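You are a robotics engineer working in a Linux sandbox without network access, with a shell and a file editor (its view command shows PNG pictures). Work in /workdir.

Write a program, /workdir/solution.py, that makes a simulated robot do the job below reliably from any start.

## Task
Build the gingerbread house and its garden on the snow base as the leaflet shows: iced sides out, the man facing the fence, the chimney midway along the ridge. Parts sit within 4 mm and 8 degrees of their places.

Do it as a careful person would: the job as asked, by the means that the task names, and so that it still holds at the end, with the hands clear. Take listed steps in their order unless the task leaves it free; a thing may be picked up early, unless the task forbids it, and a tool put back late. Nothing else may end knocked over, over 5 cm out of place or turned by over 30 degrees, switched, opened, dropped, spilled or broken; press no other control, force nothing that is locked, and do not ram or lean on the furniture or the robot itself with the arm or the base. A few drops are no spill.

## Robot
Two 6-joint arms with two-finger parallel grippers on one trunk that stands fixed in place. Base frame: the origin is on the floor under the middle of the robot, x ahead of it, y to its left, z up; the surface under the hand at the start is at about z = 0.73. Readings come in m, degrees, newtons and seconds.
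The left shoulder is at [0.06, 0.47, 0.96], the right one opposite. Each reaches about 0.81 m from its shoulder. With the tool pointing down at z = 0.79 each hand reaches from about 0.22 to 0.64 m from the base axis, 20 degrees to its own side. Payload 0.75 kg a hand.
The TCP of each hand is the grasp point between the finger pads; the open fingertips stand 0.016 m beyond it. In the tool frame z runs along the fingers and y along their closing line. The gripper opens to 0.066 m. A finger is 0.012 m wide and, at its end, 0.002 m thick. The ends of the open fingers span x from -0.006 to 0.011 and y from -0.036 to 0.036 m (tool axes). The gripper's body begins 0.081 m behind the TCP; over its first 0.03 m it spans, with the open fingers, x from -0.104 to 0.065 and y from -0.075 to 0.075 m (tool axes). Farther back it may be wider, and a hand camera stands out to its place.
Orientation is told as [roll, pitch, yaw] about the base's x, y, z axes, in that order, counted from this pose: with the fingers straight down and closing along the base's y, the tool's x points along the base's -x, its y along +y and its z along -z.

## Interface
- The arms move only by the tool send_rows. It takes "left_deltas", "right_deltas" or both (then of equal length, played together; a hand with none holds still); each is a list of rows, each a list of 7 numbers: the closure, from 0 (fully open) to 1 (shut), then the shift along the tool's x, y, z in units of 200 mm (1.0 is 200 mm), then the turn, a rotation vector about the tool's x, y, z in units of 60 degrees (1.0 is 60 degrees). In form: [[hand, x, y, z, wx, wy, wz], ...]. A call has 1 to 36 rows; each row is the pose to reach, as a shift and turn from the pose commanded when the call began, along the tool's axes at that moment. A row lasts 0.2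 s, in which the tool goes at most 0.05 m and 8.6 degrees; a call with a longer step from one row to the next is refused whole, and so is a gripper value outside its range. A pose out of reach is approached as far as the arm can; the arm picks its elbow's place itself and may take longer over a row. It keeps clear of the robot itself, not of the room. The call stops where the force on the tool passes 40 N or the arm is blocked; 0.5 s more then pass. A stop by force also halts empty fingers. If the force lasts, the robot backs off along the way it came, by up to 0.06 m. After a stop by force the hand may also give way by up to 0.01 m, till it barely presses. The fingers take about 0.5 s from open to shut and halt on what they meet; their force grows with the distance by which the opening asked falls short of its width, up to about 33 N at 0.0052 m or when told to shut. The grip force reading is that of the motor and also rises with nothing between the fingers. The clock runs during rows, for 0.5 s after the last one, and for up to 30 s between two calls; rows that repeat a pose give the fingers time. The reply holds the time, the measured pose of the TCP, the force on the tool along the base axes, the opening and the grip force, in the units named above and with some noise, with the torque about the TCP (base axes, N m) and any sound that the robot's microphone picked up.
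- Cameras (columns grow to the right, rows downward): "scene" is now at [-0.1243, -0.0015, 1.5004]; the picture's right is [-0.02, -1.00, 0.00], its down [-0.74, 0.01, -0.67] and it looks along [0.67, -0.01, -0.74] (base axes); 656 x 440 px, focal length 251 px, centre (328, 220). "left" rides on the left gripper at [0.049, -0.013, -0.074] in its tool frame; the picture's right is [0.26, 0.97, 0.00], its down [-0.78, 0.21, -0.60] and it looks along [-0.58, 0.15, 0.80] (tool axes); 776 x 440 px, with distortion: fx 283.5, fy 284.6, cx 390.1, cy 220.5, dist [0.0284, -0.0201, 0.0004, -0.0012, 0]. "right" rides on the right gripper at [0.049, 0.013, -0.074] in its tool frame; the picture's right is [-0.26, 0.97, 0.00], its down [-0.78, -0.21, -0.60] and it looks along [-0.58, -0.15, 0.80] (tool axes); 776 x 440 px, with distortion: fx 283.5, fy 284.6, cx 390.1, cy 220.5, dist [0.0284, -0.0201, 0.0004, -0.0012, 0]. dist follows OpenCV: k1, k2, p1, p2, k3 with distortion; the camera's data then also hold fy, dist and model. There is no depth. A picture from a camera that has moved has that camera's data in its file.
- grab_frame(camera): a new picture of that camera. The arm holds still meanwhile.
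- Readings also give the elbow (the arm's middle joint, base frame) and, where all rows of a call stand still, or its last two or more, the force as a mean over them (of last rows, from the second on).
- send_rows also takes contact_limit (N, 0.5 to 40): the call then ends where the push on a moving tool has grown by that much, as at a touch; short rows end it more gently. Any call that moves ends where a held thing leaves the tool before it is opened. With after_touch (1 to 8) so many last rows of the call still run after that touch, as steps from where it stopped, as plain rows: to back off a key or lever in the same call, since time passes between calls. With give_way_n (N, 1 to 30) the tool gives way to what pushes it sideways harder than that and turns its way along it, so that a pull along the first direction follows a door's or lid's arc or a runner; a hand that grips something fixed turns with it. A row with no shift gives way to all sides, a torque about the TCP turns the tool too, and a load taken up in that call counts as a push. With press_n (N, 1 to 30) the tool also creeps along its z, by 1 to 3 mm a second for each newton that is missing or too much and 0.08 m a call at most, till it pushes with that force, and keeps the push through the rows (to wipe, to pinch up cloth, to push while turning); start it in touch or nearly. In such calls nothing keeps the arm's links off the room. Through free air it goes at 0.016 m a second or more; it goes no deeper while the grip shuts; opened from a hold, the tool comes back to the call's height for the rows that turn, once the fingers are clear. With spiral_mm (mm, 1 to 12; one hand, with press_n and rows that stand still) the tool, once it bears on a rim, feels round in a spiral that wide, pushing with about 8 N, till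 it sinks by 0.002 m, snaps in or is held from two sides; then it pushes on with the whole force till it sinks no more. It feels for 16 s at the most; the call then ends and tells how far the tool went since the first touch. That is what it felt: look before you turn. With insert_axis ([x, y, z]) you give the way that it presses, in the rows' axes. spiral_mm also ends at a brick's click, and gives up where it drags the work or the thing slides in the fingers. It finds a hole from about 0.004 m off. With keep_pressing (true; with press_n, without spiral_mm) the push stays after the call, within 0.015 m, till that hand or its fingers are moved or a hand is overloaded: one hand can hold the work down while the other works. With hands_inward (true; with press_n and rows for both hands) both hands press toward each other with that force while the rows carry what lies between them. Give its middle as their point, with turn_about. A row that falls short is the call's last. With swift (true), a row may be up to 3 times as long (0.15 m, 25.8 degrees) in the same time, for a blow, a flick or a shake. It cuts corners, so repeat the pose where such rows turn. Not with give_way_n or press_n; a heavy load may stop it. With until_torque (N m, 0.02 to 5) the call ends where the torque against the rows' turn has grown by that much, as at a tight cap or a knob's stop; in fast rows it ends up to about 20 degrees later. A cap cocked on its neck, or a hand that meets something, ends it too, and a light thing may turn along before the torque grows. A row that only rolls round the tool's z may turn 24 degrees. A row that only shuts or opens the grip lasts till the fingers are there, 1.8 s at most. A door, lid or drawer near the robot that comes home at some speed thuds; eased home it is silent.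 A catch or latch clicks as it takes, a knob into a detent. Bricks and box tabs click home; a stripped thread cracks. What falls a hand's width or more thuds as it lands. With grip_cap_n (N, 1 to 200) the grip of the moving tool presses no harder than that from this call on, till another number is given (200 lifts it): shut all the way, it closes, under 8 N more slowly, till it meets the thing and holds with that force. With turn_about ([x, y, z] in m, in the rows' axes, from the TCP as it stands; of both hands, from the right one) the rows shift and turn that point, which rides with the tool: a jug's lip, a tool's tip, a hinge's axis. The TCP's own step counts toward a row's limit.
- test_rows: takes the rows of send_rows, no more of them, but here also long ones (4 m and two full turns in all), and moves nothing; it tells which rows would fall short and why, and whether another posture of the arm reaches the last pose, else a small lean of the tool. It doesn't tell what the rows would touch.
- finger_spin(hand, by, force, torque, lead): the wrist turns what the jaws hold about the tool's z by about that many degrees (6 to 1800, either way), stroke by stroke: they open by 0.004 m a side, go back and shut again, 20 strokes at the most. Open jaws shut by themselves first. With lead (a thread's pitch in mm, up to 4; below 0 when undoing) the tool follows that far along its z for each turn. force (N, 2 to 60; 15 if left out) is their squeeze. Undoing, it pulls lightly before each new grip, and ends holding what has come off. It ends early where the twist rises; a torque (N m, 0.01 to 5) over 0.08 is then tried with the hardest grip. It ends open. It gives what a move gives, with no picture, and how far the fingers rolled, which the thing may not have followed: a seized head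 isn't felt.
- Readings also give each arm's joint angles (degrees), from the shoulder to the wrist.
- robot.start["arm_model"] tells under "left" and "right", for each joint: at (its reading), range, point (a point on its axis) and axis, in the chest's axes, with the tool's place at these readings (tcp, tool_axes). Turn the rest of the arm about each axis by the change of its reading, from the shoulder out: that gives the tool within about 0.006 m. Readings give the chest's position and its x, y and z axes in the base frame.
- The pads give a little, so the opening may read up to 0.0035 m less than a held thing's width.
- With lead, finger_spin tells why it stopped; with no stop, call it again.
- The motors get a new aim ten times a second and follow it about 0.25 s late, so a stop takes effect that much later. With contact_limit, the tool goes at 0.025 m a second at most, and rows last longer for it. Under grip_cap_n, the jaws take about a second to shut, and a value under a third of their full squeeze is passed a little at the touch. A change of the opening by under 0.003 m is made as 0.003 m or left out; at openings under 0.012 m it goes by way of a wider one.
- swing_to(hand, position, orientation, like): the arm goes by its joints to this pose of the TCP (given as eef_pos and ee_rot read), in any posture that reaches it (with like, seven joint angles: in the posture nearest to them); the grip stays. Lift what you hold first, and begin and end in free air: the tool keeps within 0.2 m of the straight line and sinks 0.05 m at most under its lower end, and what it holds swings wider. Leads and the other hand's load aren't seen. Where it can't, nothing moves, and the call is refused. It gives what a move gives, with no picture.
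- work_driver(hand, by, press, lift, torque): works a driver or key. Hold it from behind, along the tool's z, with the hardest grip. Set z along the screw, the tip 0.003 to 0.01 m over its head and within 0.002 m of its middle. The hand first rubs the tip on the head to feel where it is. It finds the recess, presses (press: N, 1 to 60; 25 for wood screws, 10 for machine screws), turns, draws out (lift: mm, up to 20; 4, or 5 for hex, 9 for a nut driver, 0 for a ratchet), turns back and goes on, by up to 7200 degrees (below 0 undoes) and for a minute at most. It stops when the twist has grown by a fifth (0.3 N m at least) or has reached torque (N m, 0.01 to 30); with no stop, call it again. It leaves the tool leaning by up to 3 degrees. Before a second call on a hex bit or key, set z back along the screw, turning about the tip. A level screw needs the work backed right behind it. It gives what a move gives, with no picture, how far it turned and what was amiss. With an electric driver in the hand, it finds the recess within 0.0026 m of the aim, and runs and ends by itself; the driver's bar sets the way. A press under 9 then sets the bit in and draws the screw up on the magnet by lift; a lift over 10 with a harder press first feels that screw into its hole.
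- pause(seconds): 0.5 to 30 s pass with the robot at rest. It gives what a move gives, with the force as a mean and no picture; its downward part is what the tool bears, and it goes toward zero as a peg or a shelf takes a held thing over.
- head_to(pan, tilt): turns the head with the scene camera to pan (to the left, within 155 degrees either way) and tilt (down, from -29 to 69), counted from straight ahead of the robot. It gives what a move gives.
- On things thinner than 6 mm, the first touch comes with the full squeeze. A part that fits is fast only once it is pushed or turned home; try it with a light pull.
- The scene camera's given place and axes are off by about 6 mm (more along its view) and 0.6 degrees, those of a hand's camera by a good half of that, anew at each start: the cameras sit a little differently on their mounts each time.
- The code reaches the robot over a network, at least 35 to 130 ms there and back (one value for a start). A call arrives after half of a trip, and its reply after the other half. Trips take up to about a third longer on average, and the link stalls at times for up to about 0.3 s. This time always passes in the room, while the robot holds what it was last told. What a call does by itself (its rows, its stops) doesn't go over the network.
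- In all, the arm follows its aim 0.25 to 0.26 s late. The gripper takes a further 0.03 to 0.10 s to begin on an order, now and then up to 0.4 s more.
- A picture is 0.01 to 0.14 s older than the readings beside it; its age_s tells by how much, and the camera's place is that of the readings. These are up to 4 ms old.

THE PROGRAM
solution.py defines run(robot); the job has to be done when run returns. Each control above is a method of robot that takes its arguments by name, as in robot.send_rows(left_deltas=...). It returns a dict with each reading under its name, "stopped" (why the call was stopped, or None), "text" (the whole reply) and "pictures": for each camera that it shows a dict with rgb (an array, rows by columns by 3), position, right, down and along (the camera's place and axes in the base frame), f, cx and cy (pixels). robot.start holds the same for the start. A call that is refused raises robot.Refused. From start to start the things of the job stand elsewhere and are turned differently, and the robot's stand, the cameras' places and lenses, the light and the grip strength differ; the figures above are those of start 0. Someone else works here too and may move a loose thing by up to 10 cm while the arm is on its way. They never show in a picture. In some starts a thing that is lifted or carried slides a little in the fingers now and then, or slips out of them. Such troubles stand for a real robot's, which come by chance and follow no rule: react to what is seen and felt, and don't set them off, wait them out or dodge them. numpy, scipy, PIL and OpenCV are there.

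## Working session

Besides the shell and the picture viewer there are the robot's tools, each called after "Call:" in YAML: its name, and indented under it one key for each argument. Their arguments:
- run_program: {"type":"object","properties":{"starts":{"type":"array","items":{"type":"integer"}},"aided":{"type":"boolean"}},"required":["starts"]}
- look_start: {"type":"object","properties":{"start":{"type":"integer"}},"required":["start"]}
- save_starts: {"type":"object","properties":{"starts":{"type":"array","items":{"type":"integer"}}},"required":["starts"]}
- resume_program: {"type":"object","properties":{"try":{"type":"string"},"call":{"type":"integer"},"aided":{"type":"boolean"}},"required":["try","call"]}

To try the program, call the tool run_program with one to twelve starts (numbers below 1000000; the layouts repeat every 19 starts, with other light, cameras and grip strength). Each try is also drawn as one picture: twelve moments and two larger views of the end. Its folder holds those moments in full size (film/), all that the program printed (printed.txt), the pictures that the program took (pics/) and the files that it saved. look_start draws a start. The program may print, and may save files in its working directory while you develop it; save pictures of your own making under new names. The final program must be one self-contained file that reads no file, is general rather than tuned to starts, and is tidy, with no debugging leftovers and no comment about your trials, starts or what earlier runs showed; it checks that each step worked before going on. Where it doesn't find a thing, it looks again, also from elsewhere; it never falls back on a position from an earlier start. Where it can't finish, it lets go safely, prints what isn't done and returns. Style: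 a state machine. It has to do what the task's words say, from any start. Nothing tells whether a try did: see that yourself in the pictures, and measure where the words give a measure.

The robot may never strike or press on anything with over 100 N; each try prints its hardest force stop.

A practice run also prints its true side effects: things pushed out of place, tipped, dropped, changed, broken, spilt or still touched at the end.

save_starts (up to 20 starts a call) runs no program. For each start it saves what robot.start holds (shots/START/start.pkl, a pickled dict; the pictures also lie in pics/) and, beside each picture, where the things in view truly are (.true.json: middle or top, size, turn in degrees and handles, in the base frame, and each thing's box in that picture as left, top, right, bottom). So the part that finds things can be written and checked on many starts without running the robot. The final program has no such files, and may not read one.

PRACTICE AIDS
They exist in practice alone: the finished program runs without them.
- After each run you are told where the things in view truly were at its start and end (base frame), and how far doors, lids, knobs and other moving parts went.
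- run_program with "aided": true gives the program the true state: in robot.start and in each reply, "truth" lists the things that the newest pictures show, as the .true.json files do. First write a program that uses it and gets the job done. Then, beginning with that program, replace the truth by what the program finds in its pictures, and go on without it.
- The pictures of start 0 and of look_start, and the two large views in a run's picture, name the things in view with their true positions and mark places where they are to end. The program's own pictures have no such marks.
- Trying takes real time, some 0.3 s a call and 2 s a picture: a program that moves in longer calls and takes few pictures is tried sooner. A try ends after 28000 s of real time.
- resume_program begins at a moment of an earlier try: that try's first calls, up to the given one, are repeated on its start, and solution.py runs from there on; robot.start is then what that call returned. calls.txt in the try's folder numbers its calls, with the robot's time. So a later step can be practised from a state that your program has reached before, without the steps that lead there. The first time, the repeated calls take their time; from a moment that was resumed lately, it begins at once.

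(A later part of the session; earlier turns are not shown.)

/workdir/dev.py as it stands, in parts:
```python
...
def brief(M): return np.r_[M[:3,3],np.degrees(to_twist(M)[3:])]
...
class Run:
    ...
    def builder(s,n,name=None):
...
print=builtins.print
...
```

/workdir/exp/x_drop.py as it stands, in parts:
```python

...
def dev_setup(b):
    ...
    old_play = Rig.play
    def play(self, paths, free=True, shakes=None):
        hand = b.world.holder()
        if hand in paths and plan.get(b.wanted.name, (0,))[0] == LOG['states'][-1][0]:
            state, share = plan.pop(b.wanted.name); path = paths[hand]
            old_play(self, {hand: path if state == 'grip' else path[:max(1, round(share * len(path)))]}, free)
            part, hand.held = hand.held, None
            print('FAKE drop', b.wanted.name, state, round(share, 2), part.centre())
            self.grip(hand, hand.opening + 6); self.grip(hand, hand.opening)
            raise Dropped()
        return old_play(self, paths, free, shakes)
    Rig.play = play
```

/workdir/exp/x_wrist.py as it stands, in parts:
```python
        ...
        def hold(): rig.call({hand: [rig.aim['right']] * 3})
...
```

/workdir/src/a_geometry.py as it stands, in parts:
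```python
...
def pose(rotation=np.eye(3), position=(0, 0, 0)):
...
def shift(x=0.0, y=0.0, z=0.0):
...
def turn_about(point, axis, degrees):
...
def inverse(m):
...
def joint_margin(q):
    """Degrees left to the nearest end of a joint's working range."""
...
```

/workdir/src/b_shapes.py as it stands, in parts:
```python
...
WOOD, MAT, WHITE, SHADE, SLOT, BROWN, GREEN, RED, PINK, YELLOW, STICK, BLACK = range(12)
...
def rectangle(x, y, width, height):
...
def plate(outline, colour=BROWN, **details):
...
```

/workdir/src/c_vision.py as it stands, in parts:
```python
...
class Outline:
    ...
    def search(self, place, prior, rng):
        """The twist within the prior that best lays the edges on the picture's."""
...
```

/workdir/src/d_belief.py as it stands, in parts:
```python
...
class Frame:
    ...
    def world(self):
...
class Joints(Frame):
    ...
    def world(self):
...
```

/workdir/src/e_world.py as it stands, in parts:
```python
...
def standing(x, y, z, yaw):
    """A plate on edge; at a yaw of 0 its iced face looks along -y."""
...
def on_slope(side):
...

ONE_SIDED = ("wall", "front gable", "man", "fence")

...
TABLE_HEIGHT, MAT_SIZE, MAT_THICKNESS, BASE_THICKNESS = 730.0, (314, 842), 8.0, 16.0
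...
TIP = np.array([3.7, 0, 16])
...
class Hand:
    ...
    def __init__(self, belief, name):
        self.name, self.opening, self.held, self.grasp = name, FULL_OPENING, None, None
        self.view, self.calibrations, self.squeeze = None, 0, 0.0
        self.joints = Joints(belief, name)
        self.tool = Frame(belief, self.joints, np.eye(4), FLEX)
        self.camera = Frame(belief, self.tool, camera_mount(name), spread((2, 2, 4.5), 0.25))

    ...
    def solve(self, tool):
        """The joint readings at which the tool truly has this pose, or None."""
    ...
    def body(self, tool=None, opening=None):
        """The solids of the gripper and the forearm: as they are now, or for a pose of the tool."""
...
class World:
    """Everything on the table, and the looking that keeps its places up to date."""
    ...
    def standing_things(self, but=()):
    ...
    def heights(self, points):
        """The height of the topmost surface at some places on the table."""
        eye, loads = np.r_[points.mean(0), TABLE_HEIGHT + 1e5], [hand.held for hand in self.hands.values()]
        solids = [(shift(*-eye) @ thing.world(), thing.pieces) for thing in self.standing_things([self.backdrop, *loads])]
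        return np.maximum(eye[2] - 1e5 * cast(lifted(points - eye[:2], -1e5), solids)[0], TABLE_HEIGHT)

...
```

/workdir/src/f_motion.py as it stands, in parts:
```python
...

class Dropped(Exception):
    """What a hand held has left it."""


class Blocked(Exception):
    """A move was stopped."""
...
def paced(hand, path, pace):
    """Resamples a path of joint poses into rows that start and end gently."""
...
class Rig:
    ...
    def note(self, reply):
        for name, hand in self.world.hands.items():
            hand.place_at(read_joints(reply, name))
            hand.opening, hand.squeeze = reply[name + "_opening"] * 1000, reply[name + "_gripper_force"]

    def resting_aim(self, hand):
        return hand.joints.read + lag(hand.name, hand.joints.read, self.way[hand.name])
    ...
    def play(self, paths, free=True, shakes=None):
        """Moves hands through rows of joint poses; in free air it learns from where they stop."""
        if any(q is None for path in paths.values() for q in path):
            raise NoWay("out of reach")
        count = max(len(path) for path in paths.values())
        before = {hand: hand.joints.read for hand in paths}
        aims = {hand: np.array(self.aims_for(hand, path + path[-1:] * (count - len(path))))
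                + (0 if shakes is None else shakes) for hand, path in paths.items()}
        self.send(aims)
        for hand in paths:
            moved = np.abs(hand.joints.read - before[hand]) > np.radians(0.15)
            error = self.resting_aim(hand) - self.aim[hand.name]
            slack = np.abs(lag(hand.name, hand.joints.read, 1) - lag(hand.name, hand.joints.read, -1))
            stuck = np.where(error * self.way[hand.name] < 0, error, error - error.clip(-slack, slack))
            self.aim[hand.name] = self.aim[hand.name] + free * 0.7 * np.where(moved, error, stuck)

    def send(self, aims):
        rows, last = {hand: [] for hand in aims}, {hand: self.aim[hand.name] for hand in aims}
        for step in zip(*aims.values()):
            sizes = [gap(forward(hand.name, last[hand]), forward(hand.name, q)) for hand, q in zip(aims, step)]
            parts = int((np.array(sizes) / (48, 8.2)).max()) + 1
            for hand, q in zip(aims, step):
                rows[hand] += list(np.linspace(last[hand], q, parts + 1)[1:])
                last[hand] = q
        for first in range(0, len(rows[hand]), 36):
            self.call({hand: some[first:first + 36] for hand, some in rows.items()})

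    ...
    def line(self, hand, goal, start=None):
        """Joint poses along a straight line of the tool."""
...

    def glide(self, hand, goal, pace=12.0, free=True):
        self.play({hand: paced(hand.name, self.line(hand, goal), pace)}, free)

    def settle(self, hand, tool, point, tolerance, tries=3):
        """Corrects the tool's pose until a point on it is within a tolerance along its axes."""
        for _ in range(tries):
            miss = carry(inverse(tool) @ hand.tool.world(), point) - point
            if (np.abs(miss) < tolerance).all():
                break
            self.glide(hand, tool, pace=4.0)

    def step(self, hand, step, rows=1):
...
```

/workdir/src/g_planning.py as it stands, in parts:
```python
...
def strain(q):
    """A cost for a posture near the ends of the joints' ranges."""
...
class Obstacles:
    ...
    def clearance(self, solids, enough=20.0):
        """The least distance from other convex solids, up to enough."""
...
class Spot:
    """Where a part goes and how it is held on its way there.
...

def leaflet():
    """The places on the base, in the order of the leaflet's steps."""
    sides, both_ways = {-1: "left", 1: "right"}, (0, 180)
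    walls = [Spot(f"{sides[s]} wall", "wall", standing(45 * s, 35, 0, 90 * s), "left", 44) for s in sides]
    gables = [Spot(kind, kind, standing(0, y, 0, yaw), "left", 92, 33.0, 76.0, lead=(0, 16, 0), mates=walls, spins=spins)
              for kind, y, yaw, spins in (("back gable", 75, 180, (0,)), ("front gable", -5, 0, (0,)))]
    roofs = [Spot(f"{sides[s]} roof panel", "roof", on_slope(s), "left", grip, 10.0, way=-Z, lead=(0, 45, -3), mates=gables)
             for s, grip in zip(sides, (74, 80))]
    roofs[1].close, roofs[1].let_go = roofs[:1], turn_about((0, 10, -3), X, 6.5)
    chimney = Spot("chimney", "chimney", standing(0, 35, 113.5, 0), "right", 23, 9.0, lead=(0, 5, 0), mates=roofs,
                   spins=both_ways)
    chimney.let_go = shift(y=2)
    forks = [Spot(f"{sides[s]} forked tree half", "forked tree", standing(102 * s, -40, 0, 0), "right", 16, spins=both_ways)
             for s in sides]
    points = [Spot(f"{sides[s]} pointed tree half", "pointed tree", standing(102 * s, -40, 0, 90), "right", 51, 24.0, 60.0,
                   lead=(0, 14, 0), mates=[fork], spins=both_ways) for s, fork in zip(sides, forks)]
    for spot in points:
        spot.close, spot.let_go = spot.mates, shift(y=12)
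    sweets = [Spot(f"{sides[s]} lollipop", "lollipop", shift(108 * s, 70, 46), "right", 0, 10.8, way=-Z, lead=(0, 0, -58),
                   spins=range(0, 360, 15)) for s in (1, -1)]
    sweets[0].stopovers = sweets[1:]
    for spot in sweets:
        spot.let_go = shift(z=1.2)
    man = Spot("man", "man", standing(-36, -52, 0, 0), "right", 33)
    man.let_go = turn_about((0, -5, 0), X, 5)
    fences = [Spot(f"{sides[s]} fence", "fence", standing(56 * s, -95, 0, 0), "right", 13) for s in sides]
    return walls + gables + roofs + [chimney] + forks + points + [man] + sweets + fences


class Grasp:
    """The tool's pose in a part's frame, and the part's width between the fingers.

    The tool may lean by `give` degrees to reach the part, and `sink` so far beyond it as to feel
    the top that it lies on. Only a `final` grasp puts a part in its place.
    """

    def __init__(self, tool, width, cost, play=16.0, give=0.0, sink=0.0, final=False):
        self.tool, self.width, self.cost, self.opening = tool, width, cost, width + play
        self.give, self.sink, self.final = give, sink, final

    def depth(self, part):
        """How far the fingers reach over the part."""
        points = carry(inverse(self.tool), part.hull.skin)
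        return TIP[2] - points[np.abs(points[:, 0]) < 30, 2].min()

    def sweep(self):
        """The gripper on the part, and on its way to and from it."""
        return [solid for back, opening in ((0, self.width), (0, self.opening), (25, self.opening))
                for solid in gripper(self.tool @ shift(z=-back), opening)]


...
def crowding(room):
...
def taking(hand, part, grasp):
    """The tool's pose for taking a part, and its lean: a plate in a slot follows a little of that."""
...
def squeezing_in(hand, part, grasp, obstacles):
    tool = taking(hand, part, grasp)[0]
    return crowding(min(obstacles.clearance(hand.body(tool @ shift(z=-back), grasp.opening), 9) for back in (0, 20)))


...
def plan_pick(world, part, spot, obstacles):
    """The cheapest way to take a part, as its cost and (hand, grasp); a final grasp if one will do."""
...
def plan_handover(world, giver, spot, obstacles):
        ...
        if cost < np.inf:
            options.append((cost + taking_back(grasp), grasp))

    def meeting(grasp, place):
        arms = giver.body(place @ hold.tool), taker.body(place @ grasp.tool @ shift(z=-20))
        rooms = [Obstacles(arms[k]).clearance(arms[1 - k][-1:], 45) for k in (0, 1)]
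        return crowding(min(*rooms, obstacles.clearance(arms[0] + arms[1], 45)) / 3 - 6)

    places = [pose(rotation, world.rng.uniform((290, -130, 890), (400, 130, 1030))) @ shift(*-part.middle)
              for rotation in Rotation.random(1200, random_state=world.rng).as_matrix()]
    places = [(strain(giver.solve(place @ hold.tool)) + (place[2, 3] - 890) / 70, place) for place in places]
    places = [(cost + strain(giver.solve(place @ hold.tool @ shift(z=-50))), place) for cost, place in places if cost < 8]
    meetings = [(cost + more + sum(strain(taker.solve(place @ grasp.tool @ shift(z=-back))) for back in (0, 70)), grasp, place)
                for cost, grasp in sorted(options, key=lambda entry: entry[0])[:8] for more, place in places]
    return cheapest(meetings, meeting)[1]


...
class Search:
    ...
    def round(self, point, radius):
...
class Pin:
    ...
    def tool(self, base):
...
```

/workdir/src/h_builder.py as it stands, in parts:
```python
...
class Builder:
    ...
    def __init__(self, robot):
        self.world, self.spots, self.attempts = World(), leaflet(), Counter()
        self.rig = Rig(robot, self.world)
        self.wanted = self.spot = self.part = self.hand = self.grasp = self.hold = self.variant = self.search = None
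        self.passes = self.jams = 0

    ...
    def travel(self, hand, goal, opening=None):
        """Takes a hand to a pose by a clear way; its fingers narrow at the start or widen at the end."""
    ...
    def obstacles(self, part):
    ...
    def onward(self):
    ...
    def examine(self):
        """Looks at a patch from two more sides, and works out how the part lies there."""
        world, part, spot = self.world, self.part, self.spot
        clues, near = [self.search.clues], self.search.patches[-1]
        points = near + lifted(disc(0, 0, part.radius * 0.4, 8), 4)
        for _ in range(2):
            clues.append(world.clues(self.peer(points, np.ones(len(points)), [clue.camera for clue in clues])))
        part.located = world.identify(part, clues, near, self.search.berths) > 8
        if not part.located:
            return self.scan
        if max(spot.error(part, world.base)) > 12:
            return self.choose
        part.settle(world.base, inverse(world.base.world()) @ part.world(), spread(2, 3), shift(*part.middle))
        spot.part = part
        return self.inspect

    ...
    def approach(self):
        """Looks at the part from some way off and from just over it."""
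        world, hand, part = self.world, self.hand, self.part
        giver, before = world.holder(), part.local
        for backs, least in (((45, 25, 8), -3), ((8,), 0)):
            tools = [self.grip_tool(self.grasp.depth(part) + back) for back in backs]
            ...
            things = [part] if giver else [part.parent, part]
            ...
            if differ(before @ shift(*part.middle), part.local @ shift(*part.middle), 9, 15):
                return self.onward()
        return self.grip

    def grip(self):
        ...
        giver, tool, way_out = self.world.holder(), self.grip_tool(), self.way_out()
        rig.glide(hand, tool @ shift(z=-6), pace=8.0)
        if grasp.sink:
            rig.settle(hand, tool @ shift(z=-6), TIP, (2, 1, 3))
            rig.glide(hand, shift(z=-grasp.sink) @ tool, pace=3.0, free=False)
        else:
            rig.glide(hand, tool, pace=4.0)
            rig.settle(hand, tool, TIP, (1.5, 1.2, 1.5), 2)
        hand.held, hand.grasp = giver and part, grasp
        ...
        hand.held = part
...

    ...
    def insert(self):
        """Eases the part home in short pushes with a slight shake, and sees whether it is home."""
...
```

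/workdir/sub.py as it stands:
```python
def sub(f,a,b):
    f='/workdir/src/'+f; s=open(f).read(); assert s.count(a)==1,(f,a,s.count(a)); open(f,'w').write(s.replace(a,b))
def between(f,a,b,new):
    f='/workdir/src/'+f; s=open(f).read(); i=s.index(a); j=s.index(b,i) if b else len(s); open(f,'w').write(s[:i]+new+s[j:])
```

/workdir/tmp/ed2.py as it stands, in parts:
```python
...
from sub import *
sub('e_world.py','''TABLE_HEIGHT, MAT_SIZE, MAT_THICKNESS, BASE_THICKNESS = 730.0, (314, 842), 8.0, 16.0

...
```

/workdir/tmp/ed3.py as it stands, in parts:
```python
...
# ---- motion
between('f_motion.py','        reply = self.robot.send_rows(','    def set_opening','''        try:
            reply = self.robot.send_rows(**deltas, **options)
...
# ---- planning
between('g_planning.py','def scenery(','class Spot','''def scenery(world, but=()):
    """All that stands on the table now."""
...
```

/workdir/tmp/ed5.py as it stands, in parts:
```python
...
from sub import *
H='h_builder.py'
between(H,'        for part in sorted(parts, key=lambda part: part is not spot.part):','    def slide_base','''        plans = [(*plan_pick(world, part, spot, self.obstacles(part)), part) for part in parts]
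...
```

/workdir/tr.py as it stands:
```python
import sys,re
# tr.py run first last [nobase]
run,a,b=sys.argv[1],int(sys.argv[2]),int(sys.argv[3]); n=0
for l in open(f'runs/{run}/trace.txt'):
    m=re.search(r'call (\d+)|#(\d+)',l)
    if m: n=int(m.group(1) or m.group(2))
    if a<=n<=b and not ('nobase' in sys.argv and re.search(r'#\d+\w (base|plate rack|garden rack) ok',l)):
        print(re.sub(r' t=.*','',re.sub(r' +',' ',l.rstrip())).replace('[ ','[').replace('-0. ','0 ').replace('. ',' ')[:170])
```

```bash
cd /workdir && grep -n "def fence_shape" -A16 src/b_shapes.py; grep -n "def plate" -A14 src/b_shapes.py; python3 drops.py 047 100 103 107 114 | cut -c1-200 | tail -40
```

```text
284:def fence_shape():
285-    outline = mirrored(tab(22), [(32.5, 0)], [(32.5 - 6.5 * k, (26, 33)[k % 2]) for k in range(6)])
286-    marks = [(WHITE, rectangle(x, 16.2, 3.3, 25.5)) for x in range(-26, 27, 13)]
287-    return plate(outline, marks=marks + [(WHITE, rectangle(0, 16, 61, 3.3))])
288-
289-
290-def chimney_shape():
291-    joints = [(0, 39.7, 30, 3.6), (0, 30.8, 30, 1.8), (0, 21.8, 30, 1.8), (0, 26, 1.8, 9),
292-              (-8, 35, 1.8, 9), (8, 35, 1.8, 9)]
293-    return [Slab(mirrored([(0, 13), (13, 0), (16, 0), (16, 42)]), -12, 12, BROWN,
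294-                 marks=[(WHITE, rectangle(*joint)) for joint in joints], both_faces=True)]
295-
296-
297-def lollipop_shape():
298-    """Its origin is the middle of the ball and its stick runs along -z."""
299-    band = Slab(disc(0, 0, 11.5, 32), -3, 3, WHITE, marks=[(RED, disc(0, 0, 10.5, 32))], both_faces=True)
300-    return [Ball(10.85, RED), band, Slab(disc(0, 0, 2), -58, -10, STICK)]
218:def plate(outline, colour=BROWN, **details):
219-    return [Slab(outline, -3, 3, colour, **details)]
220-
221-
222-def tab(half):
223-    return [(half - 2, -11), (half, -7), (half, 0)]
224-
225-
226-def wall_shape():
227-    outline = mirrored(tab(26), [(56, 0), (56, 66), (46.2, 66), (44.2, 62), (44.2, 33), (35.8, 33),
228-                                 (35.8, 62), (33.8, 66)])
229-    marks = [(WHITE, disc(x, 8.7, 2, 8)) for x in range(-30, 31, 10)]
230-    for x in (-16, 16):
231-        marks.append((WHITE, rectangle(x, 34, 20, 24)))
232-        marks += [(YELLOW, rectangle(x + a, 34 + b, 7, 9)) for a in (-4.5, 4.5) for b in (-5.5, 5.5)]
== start100
   88 right wall align 0.28 S(115) ok
   155 front gable bring 0.8 S(-15)(22)gHgHg ok
   291 right roof panel bring 0.39 S(76)gHgHg ok
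   413 chimney align 0.56 S(64) ok
   608 left fence bring 0.24 S(70)g ok
```

```bash
cd /workdir && python3 tr.py 047_start100 600 660 nobase | cut -c1-150 | grep -v "seat #\|nudge\|mat ok" | head -50; grep -n "REVIEW" runs/047_start100/trace.txt
```

```text
 fence ok | #604r e24 q0.94 s24 z1.2 d0.3/2.3
 held [-0.4 -0.1 -1.3 2.2 -0.5 0 ] 6.0
STEER [left fence] call 604
BRING [left fence] call 604
FAKE drop left fence bring 0.24 [391.3 -267.4 824.8]
NOTE_DROP [left fence] call 608
CHOOSE [left fence] call 609
BEGIN_SEARCH [left fence] call 609
 base ok | #612s e16 q0.63 s40 z1.4 d1.1/0.1
SCAN [left fence] call 612
 base ok | #615r e43 q0.95 s59 z1.7 d2.0/0.6
 garden rack ok | #615r e34 q0.70 s193 z1.3 d0.8/0.3
EXAMINE [left fence] call 615
 base ok | #617r e49 q0.96 s80 z1.0 d1.0/0.1
 plate rack ok | #617r e7 q0.93 s5 z0.7 d0.8/0.1
 garden rack ok | #617r e45 q0.81 s189 z2.4 d0.6/0.3
 block ok | #617r e22 q0.95 s28 z3.6 d3.8/0.3
 base ok | #619r e29 q0.72 s92 z2.2 d2.4/0.3
 garden rack ok | #619r e44 q0.79 s214 z3.0 d2.9/0.3
 block ok | #619r e11 q0.69 s20 z2.1 d1.0/0.2
 berths [-11, -15, -63]
 identify fence near [389 -281 760.7] e70 [392.2 -267.7 776 ] [-9.9 -1.6 0 ] true [381 -276 774.] -80.0 0
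CHOOSE [left fence] call 619
 grasp right [2.3 29.3 0 -5.4 124.7 -124.7] 0.0 final [392.2 -267.7 776 ]
APPROACH [left fence] call 619
 fence ok | #621r e8 q0.73 s27 z1.2 d2.3/3.3
 fence ok | #623r e18 q0.82 s25 z2.2 d0.6/1.0
GRIP [left fence] call 623
 fence ok | #628r e23 q0.96 s22 z0.9 d0.7/1.2
 held [0.3 0.1 1.1 0.4 -1.1 -0.3] 6.0
STEER [left fence] call 628
BRING [left fence] call 628
POST [left fence] call 630
 base ok | #632l e47 q0.87 s130 z1.8 d2.0/0.3 | #633r e21 q0.76 s34 z1.0 d1.5/0.2
 fence ok | #632l e7 q0.70 s12 z1.7 d0.9/0.6 | #633r e30 q1.00 s24 z0.6 d0.1/0.2
 fence ok | #632l e21 q0.79 s28 z0.9 d0.3/0.4 | #633r e21 q0.95 s24 z0.0 d0.0/0.0
 held [-0.4 -0.3 0.2 18.5 1.4 178.6] 6.0
STEER [left fence] call 633
BRING [left fence] call 633
POST [left fence] call 636
 base ok | #637l e57 q0.92 s133 z0.9 d0.3/0.0 | #638r e41 q0.92 s62 z1.4 d0.9/0.3
 fence ok | #637l e5 q0.63 s9 z1.7 d0.6/0.2 | #638r e28 q0.96 s25 z0.3 d0.1/0.1
 held [-0.4 -0.2 0.5 18.4 1.3 178.8] 6.0
ALIGN [left fence] call 638
 base ok | #640l e56 q0.90 s133 z0.4 d0.1/0.0 | #641r e36 q0.86 s53 z1.0 d0.4/0.2
 fence ok | #640l e8 q0.70 s11 z1.4 d0.3/0.1 | #641r e29 q0.97 s24 z0.4 d0.1/0.1
 held [-0.3 -0.1 0.6 18.3 1.3 178.9] 6.0
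INSERT [left fence] call 647
 base ok | #650l e55 q0.91 s131 z0.4 d0.1/0.1 | #651r e43 q0.91 s62 z1.3 d0.4/0.3
 fence ok | #650l e5 q0.60 s8 z0.6 d0.1/0.1 | #651r e22 q0.97 s24 z0.6 d0.1/0.2
806:REVIEW [None] call 702 t=1260 real=1842 cpu=206
```

```bash
cd /workdir && python3 show.py 047_start100 615,617,619,632,633,638 1 2 - raw
```

```text
(no output)
```

View /workdir/tmp/m.png

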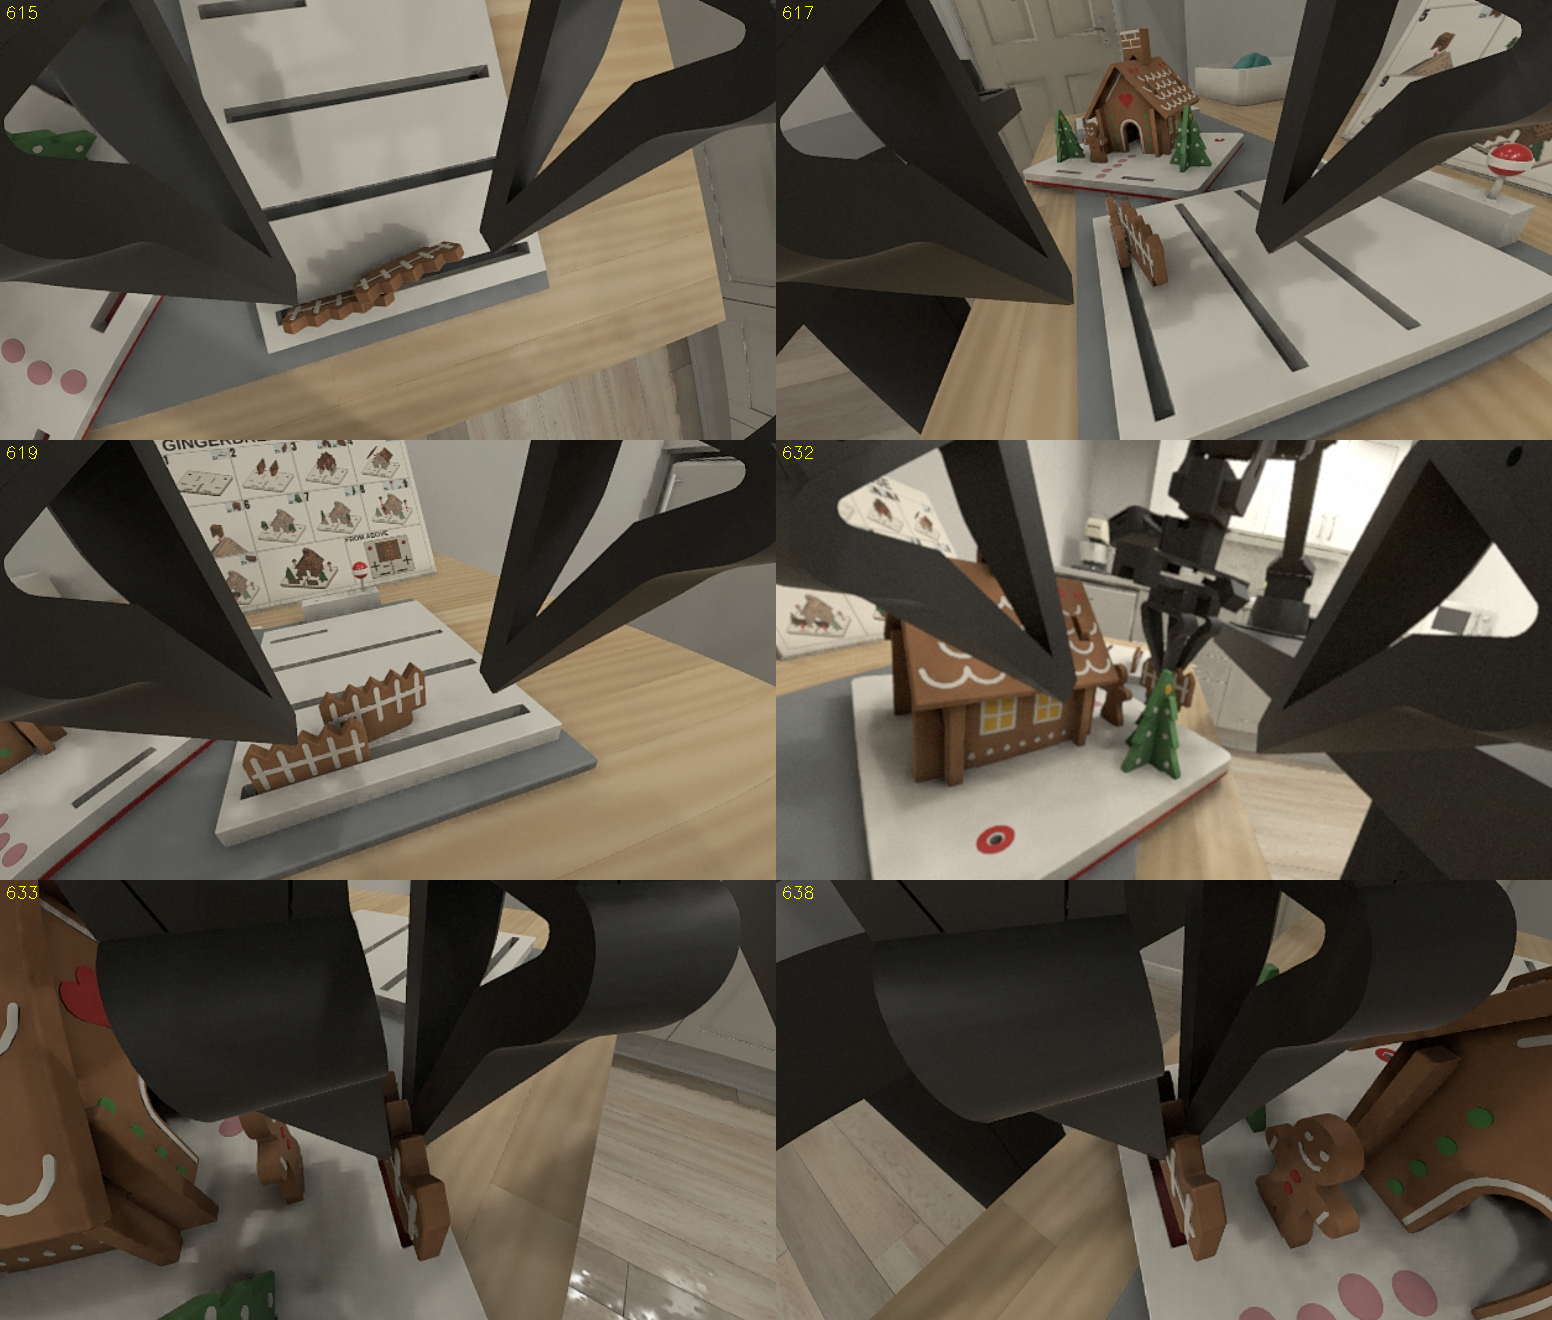

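```bash
cd /workdir && cat > tmp/a.py <<'E'
import sys; sys.path.insert(0,'/workdir')
from dev import *
import re,glob
R=Run('047_start111')
b=R.builder(701,'choose'); w=b.world; h=w.hands['right']
spot=b.spots[-1]; b.spot=spot
part=[p for p in w.parts if p.name=='fence' and p.strayed][0]
ob=b.obstacles(part)
c,(hand,g)=plan_pick(w,part,spot,ob); tool=taking(hand,part,g)[0]
print(c,brief(g.tool),[round(ob.clearance(hand.body(tool@shift(z=-k),g.opening),9),1) for k in (0,6,20)], brief(inverse(w.base.world())@part.world()))
rows=[]
for f in sorted(glob.glob('runs/04[57]_start*/trace.txt')):
    for l in open(f):
        m=re.search(r'identify (.*) near \[.*?\] e(-?\d+) \[(.*?)\] \[(.*?)\] true \[(.*?)\]',l)
        if m and int(m[2])>4:
            rows.append((m[1]=='lollipop',int(m[2]),m[1][:7],round(np.linalg.norm((np.array(m[3].split(),float)-np.array(m[5].split(),float))[:2])),f[5:-10].replace('_start',':')))
print([r[1:] for r in sorted(rows) if not r[0] and r[1]<45])
print([r[1:4:2] for r in sorted(rows) if r[0] and r[1]<30])
E
python3 tmp/a.py
```

```text
43.27415571540122 [ 16.7  11.   13.5   0.  180.    0. ] [np.float64(-0.9), np.float64(-4.9), np.float64(4.7)] [  66.75 -126.15  -11.44    1.05   -5.29 -179.42]
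[(5, 'wall', 317, '047:99'), (6, 'chimney', 5, '047:106'), (8, 'fence', 113, '047:103'), (9, 'wall', 174, '047:99'), (11, 'wall', 312, '047:99'), (20, 'chimney', 5, '047:106'), (22, 'front g', 8, '047:100'), (23, 'wall', 196, '047:99'), (24, 'roof', 3, '047:103'), (26, 'chimney', 5, '047:106'), (26, 'pointed', 4, '047:101'), (26, 'pointed', 7, '047:114'), (26, 'wall', 195, '047:99'), (27, 'man', 6, '047:101'), (28, 'roof', 2, '047:111'), (31, 'pointed', 3, '047:110'), (34, 'front g', 11, '047:106'), (35, 'roof', 7, '047:111'), (37, 'chimney', 5, '047:111'), (37, 'pointed', 7, '047:105'), (38, 'back ga', 12, '047:114'), (38, 'wall', 4, '047:110'), (39, 'fence', 14, '047:101'), (40, 'pointed', 7, '047:106'), (42, 'fence', 6, '047:110'), (43, 'forked ', 8, '047:114')]
[]
```

```bash
cd /workdir && grep -h "identify lollipop" runs/04[45]_start*/trace.txt | grep -o " e-\?[0-9]* " | tr -d ' e' | sort -n | tr '\n' ' '; echo; python3 drops.py 047 | cut -c1-120 | grep -v " ok$"; python3 drops.py 047 | grep -o "S[^ ]* ok" | awk '{print gsub(/H/,"H")}' | sort -n | uniq -c; sed -n 150,174p src/b_shapes.py
```

```text
36 39 41 41 44 44 46 46 46 47 48 48 50 51 52 54 54 54 56 60 61 62 66 67 68 72 72 72 72 73 74 74 75 77 77 77 77 79 81 84 
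== start100
== start101
   589 man bring 0.18 S(27)g ?
== start103
   920 right pointed tr bring 0.88 S(50)! GAVE UP @935
   1039 right fence grip 0.56 S(8)ggggS(92) GAVE UP @1103
== start105
== start106
== start107
   118 right wall bring 0.23 S(95) GAVE UP @128
== start110
== start111
   690 right fence bring 0.72 S(125)g! GAVE UP @709
== start114
   298 chimney bring 0.81 S(51) GAVE UP @309
== start99
   186 back gable align 0.72 S(-16)(-30)(0)(0)(-11)S(-18)(-18)(-9)(-5)(-33)S(-17)(-14)! GAVE UP @281
     33 0
      2 1
      6 2
      1 3
      2 4
      2 6
    def cloud(self, step):
        grid = np.mgrid[-2:3, -2:3, -2:3].reshape(3, -1).T
        return unit(grid[np.abs(grid).max(1) == 2]) * self.radius


class Hull:
    """A convex solid. Seen by a camera, it is a piece of a gripper."""

    def __init__(self, points):
        hull = ConvexHull(np.array(points, float))
        self.corners = hull.points[hull.vertices]
        self.planes = np.unique(hull.equations.round(4), axis=0)
        ends = hull.points[hull.simplices]
        along = [ends + share * (np.roll(ends, 1, axis=1) - ends) for share in (0, 0.25, 0.5, 0.75)]
        self.skin = hull.points if len(points) > 30 else np.unique(np.reshape(along, (-1, 3)).round(1), axis=0)

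    def hit(self, eye, rays):
        slope = rays @ self.planes[:, :3].T + 1e-12
        reach = -(self.planes[:, :3] @ eye + self.planes[:, 3]) / slope
        enter = np.where(slope < 0, reach, -np.inf).max(1)
        leave = np.where(slope > 0, reach, np.inf).min(1)
        return np.where((enter < leave) & (enter > 0), enter, np.inf), np.full(len(rays), BLACK)

    def distance(self, points):
        return (points @ self.planes[:, :3].T + self.planes[:, 3]).max(1)
```

```bash
cd /workdir && cp -r src old/src_047 && cat > tmp/e.py <<'E'
import sys; sys.path.insert(0,'/workdir')
from sub import *
sub('b_shapes.py','return plate(outline, marks=marks + [(WHITE, rectangle(0, 16, 61, 3.3))])','return plate(outline, marks=marks + [(WHITE, rectangle(0, 16, 61, 3.3))], both_faces=True)')
sub('e_world.py','ONE_SIDED = ("wall", "front gable", "man", "fence")','ONE_SIDED = ("wall", "front gable", "man")')
sub('e_world.py','self.view, self.calibrations, self.squeeze = None, 0, 0.0','self.view, self.calibrations, self.squeeze, self.push = None, 0, 0.0, 0.0')
sub('f_motion.py','''class Dropped(Exception):''','''TOUCH = 16.0  # N; the joints' friction alone reads less than this


class Dropped(Exception):''')
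sub('f_motion.py','''reply[name + "_gripper_force"]
''','''reply[name + "_gripper_force"]
            hand.push = np.linalg.norm(reply[name + "_contact_force"])
''')
sub('f_motion.py','def play(self, paths, free=True, shakes=None):','def play(self, paths, free=True, shakes=None, **options):')
sub('f_motion.py','self.send(aims)\n','self.send(aims, **options)\n')
sub('f_motion.py','def send(self, aims):','def send(self, aims, **options):')
sub('f_motion.py','for hand, some in rows.items()})','for hand, some in rows.items()}, **options)')
sub('f_motion.py','''    def glide(self, hand, goal, pace=12.0, free=True):
        self.play({hand: paced(hand.name, self.line(hand, goal), pace)}, free)
''','''    def glide(self, hand, goal, pace=12.0, free=True, **options):
        self.play({hand: paced(hand.name, self.line(hand, goal), pace)}, free, **options)

    def feel(self, hand, goal, pace=4.0, free=True):
        """Glides where the finger tips might meet something, and stops if they do."""
        self.glide(hand, goal, pace, free, contact_limit=TOUCH)
        if hand.push > TOUCH:
            raise Blocked("the finger tips met something")
''')
sub('f_motion.py','''                break
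            self.glide(hand, tool, pace=4.0)''','''                break
            self.feel(hand, tool)''')
sub('h_builder.py','rig.glide(hand, tool @ shift(z=-6), pace=8.0)','rig.feel(hand, tool @ shift(z=-6), pace=5.0)')
sub('h_builder.py','rig.glide(hand, shift(z=-grasp.sink) @ tool, pace=3.0, free=False)','rig.feel(hand, shift(z=-grasp.sink) @ tool, pace=3.0, free=False)')
sub('h_builder.py','''            rig.glide(hand, tool, pace=4.0)
            rig.settle(hand, tool, TIP, (1.5''','''            rig.feel(hand, tool)
            rig.settle(hand, tool, TIP, (1.5''')
sub('h_builder.py','''                return self.onward()
        return self.grip
''','''                return self.onward()
        return self.grip if giver or squeezing_in(hand, part, self.grasp, self.obstacles(part)) < np.inf else self.choose
''')
sub('h_builder.py','self.search.berths) > 8','self.search.berths) > 15')
sub('g_planning.py','''    tool = taking(hand, part, grasp)[0]
    return crowding(min(obstacles.clearance(hand.body(tool @ shift(z=-back), grasp.opening), 9) for back in (0, 20)))
''','''    """The cost of the room round a grasp; fingers that go down to a top need more of it at their sides."""
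    tool, spare = taking(hand, part, grasp)[0], {0: 0.0, 6: 1.5 * grasp.sink, 20: 0.0}
    return crowding(min(obstacles.clearance(hand.body(tool @ shift(z=-back), grasp.opening), 9 + more) - more
                        for back, more in spare.items()))
''')
E
python3 tmp/e.py && sed -i 's/def play(self, paths, free=True, shakes=None):/def play(self, paths, free=True, shakes=None, **o):/; s/return old_play(self, paths, free, shakes)/return old_play(self, paths, free, shakes, **o)/' exp/x_drop.py && cat build.sh && awk 'length>120{print FILENAME":"FNR": "$0}' src/[a-h]_*.py
```

```text
#!/bin/sh
# build.sh [final] [extra file]
cd /workdir
if [ "$1" = final ]; then cat src/[a-y]_*.py > solution.py; else cat src/[a-z]_*.py $1 > solution.py; fi
python3 -c "import solution"
src/e_world.py:155:         solids = [(shift(*-eye) @ thing.world(), thing.pieces) for thing in self.standing_things([self.backdrop, *loads])]
src/g_planning.py:173:     gables = [Spot(kind, kind, standing(0, y, 0, yaw), "left", 92, 33.0, 76.0, lead=(0, 16, 0), mates=walls, spins=spins)
src/g_planning.py:175:     roofs = [Spot(f"{sides[s]} roof panel", "roof", on_slope(s), "left", grip, 10.0, way=-Z, lead=(0, 45, -3), mates=gables)
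src/g_planning.py:181:     forks = [Spot(f"{sides[s]} forked tree half", "forked tree", standing(102 * s, -40, 0, 0), "right", 16, spins=both_ways)
src/g_planning.py:183:     points = [Spot(f"{sides[s]} pointed tree half", "pointed tree", standing(102 * s, -40, 0, 90), "right", 51, 24.0, 60.0,
src/g_planning.py:187:     sweets = [Spot(f"{sides[s]} lollipop", "lollipop", shift(108 * s, 70, 46), "right", 0, 10.8, way=-Z, lead=(0, 0, -58),
src/g_planning.py:407:     places = [(cost + strain(giver.solve(place @ hold.tool @ shift(z=-50))), place) for cost, place in places if cost < 8]
src/g_planning.py:408:     meetings = [(cost + more + sum(strain(taker.solve(place @ grasp.tool @ shift(z=-back))) for back in (0, 70)), grasp, place)
src/g_planning.py:457:             cost += crowding((near_worker.clearance(body, 45) - 20) / 2.5) + crowding(near_things.clearance(body, 30) - 18)
src/h_builder.py:144:         rig.play({hand: paced(hand.name, rig.line(hand, shift(z=35) @ hand.tool.world()), 8.0) for hand in hands}, False)
src/h_builder.py:264:             rig.play({pin.hand: [pin.hand.solve(shift(z=-2.5) @ pin.tool(base)) for base in path] for pin in pins}, False)
src/h_builder.py:321:             self.travel(hand, next((tool for tool in tools if joint_margin(hand.solve(tool)) > -2), tools[0]), self.grasp.opening)
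src/h_builder.py:331:         return self.grip if giver or squeezing_in(hand, part, self.grasp, self.obstacles(part)) < np.inf else self.choose
```

```bash
cd /workdir && cat > tmp/e.py <<'E'
import sys; sys.path.insert(0,'/workdir')
from sub import *
sub('e_world.py','''        eye, loads = np.r_[points.mean(0), TABLE_HEIGHT + 1e5], [hand.held for hand in self.hands.values()]
        solids = [(shift(*-eye) @ thing.world(), thing.pieces) for thing in self.standing_things([self.backdrop, *loads])]
''','''        eye = np.r_[points.mean(0), TABLE_HEIGHT + 1e5]
        things = self.standing_things([self.backdrop] + [hand.held for hand in self.hands.values()])
        solids = [(shift(*-eye) @ thing.world(), thing.pieces) for thing in things]
''')
s=open('/workdir/src/g_planning.py').read()
a=s.index('def leaflet():'); b=s.index('class Grasp:')
s=s[:a]+'''def house():
    """The places of the house's parts, in the order of the leaflet's steps."""
    walls = [Spot(f"{side} wall", "wall", standing(45 * s, 35, 0, 90 * s), "left", 44) for s, side in SIDES.items()]
    gables = [Spot(kind, kind, standing(0, y, 0, yaw), "left", 92, depth=33.0, hover=76.0, lead=(0, 16, 0), mates=walls)
              for kind, y, yaw in (("back gable", 75, 180), ("front gable", -5, 0))]
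    roofs = [Spot(f"{SIDES[s]} roof panel", "roof", on_slope(s), "left", grip, depth=10.0, way=-Z, lead=(0, 45, -3),
                  mates=gables) for s, grip in ((-1, 74), (1, 80))]
    roofs[1].close, roofs[1].let_go = roofs[:1], turn_about((0, 10, -3), X, 6.5)
    chimney = Spot("chimney", "chimney", standing(0, 35, 113.5, 0), "right", 23, depth=9.0, lead=(0, 5, 0),
                   mates=roofs, spins=(0, 180))
    chimney.let_go = shift(y=2)
    return walls + gables + roofs + [chimney]


def garden():
    """The places of the garden's parts, in the order of the leaflet's steps."""
    forks = {s: Spot(f"{side} forked tree half", "forked tree", standing(102 * s, -40, 0, 0), "right", 16,
                     spins=(0, 180)) for s, side in SIDES.items()}
    points = [Spot(f"{side} pointed tree half", "pointed tree", standing(102 * s, -40, 0, 90), "right", 51, depth=24.0,
                   hover=60.0, lead=(0, 14, 0), mates=[forks[s]], spins=(0, 180)) for s, side in SIDES.items()]
    for spot in points:
        spot.close, spot.let_go = spot.mates, shift(y=12)
    man = Spot("man", "man", standing(-36, -52, 0, 0), "right", 33)
    man.let_go = turn_about((0, -5, 0), X, 5)
    sweets = [Spot(f"{SIDES[s]} lollipop", "lollipop", shift(108 * s, 70, 46), "right", 0, depth=10.8, way=-Z,
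                   lead=(0, 0, -58), spins=range(0, 360, 15)) for s in (1, -1)]
    sweets[0].stopovers = sweets[1:]
    for spot in sweets:
        spot.let_go = shift(z=1.2)
    fences = [Spot(f"{side} fence", "fence", standing(56 * s, -95, 0, 0), "right", 13) for s, side in SIDES.items()]
    return [*forks.values(), *points, man, *sweets, *fences]


'''+s[b:]
s=s.replace('''def house():''','''SIDES = {-1: "left", 1: "right"}


def house():''')
open('/workdir/src/g_planning.py','w').write(s)
sub('h_builder.py','World(), leaflet(), Counter()','World(), house() + garden(), Counter()')
sub('g_planning.py','''    places = [pose(rotation, world.rng.uniform((290, -130, 890), (400, 130, 1030))) @ shift(*-part.middle)
              for rotation in Rotation.random(1200, random_state=world.rng).as_matrix()]
    places = [(strain(giver.solve(place @ hold.tool)) + (place[2, 3] - 890) / 70, place) for place in places]
    places = [(cost + strain(giver.solve(place @ hold.tool @ shift(z=-50))), place) for cost, place in places if cost < 8]
    meetings = [(cost + more + sum(strain(taker.solve(place @ grasp.tool @ shift(z=-back))) for back in (0, 70)), grasp, place)
''','''    def effort(hand, tool, *backs):
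        return sum(strain(hand.solve(tool @ shift(z=-back))) for back in backs)

    places = [pose(rotation, world.rng.uniform((290, -130, 890), (400, 130, 1030))) @ shift(*-part.middle)
              for rotation in Rotation.random(1200, random_state=world.rng).as_matrix()]
    places = [(effort(giver, place @ hold.tool, 0) + (place[2, 3] - 890) / 70, place) for place in places]
    places = [(cost + effort(giver, place @ hold.tool, 50), place) for cost, place in places if cost < 8]
    meetings = [(cost + more + effort(taker, place @ grasp.tool, 0, 70), grasp, place)
''')
sub('g_planning.py','''            cost += crowding((near_worker.clearance(body, 45) - 20) / 2.5) + crowding(near_things.clearance(body, 30) - 18)
''','''            cost += crowding((near_worker.clearance(body, 45) - 20) / 2.5)
            cost += crowding(near_things.clearance(body, 30) - 18)
''')
sub('h_builder.py','''        rig.play({hand: paced(hand.name, rig.line(hand, shift(z=35) @ hand.tool.world()), 8.0) for hand in hands}, False)
''','''        lines = {hand: rig.line(hand, shift(z=35) @ hand.tool.world()) for hand in hands}
        rig.play({hand: paced(hand.name, line, 8.0) for hand, line in lines.items()}, free=False)
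''')
sub('h_builder.py','''            rig.play({pin.hand: [pin.hand.solve(shift(z=-2.5) @ pin.tool(base)) for base in path] for pin in pins}, False)
''','''            moves = {pin.hand: [pin.hand.solve(shift(z=-2.5) @ pin.tool(base)) for base in path] for pin in pins}
            rig.play(moves, free=False)
''')
sub('h_builder.py','''            self.travel(hand, next((tool for tool in tools if joint_margin(hand.solve(tool)) > -2), tools[0]), self.grasp.opening)
''','''            reachable = (tool for tool in tools if joint_margin(hand.solve(tool)) > -2)
            self.travel(hand, next(reachable, tools[0]), self.grasp.opening)
''')
sub('h_builder.py','''        return self.grip if giver or squeezing_in(hand, part, self.grasp, self.obstacles(part)) < np.inf else self.choose
''','''        fits = giver or squeezing_in(hand, part, self.grasp, self.obstacles(part)) < np.inf
        return self.grip if fits else self.choose
''')
E
python3 tmp/e.py; grep -rn "leaflet()" --include=*.py . | grep -v "^./old\|^./runs\|^./solution\|^./tmp"; awk 'length>120{print FILENAME":"FNR": "$0}' src/[a-h]_*.py; ./build.sh && time python3 exp/dry.py 0 -117 1 | tail -5; sed -n 1,30p src/a_geometry.py
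```

```text
./exp/pinchfeas.py:7:    spots=leaflet(); used=[]
./exp/p3.py:3:sp=leaflet(); H={k:Hull(np.vstack([p.cloud(5.) for p in v])) for k,v in SHAPES.items()}
./exp/p2.py:5:    W=World(); W.mat.local=shift(tw*1000+125,35,738); B=shift(tb['centre'][0]*1000,tb['centre'][1]*1000,754)@turn(Z,tb['yaw']); S=leaflet()
./exp/p1.py:7:    S=leaflet(); W.base.local=inverse(W.mat.local)@B; tot=[]; keep=[(p,p.parent,p.local) for p in W.parts]; used=set()
NOTES 469 hand lolli
OFF [] calls 571 t 760.8999999999994 real 33 cpu 36
"""Builds the gingerbread house and its garden on the snow base.

Lengths are in millimetres and poses are 4x4 matrices. A twist is a shift followed by a
rotation vector, in the axes of the frame that it moves.
"""
from collections import Counter
from contextlib import suppress
from itertools import product
from types import SimpleNamespace

import cv2
import numpy as np
from scipy.spatial import ConvexHull
from scipy.spatial.transform import Rotation

# ---------------------------------------------------------------- geometry

X, Y, Z = np.eye(3)
HANDS = ("left", "right")


def pose(rotation=np.eye(3), position=(0, 0, 0)):
    m = np.eye(4)
    m[:3, :3], m[:3, 3] = rotation, position
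    return m


def shift(x=0.0, y=0.0, z=0.0):
    return pose(position=(x, y, z))

real	0m33.673s
user	0m36.166s
sys	0m0.324s
```

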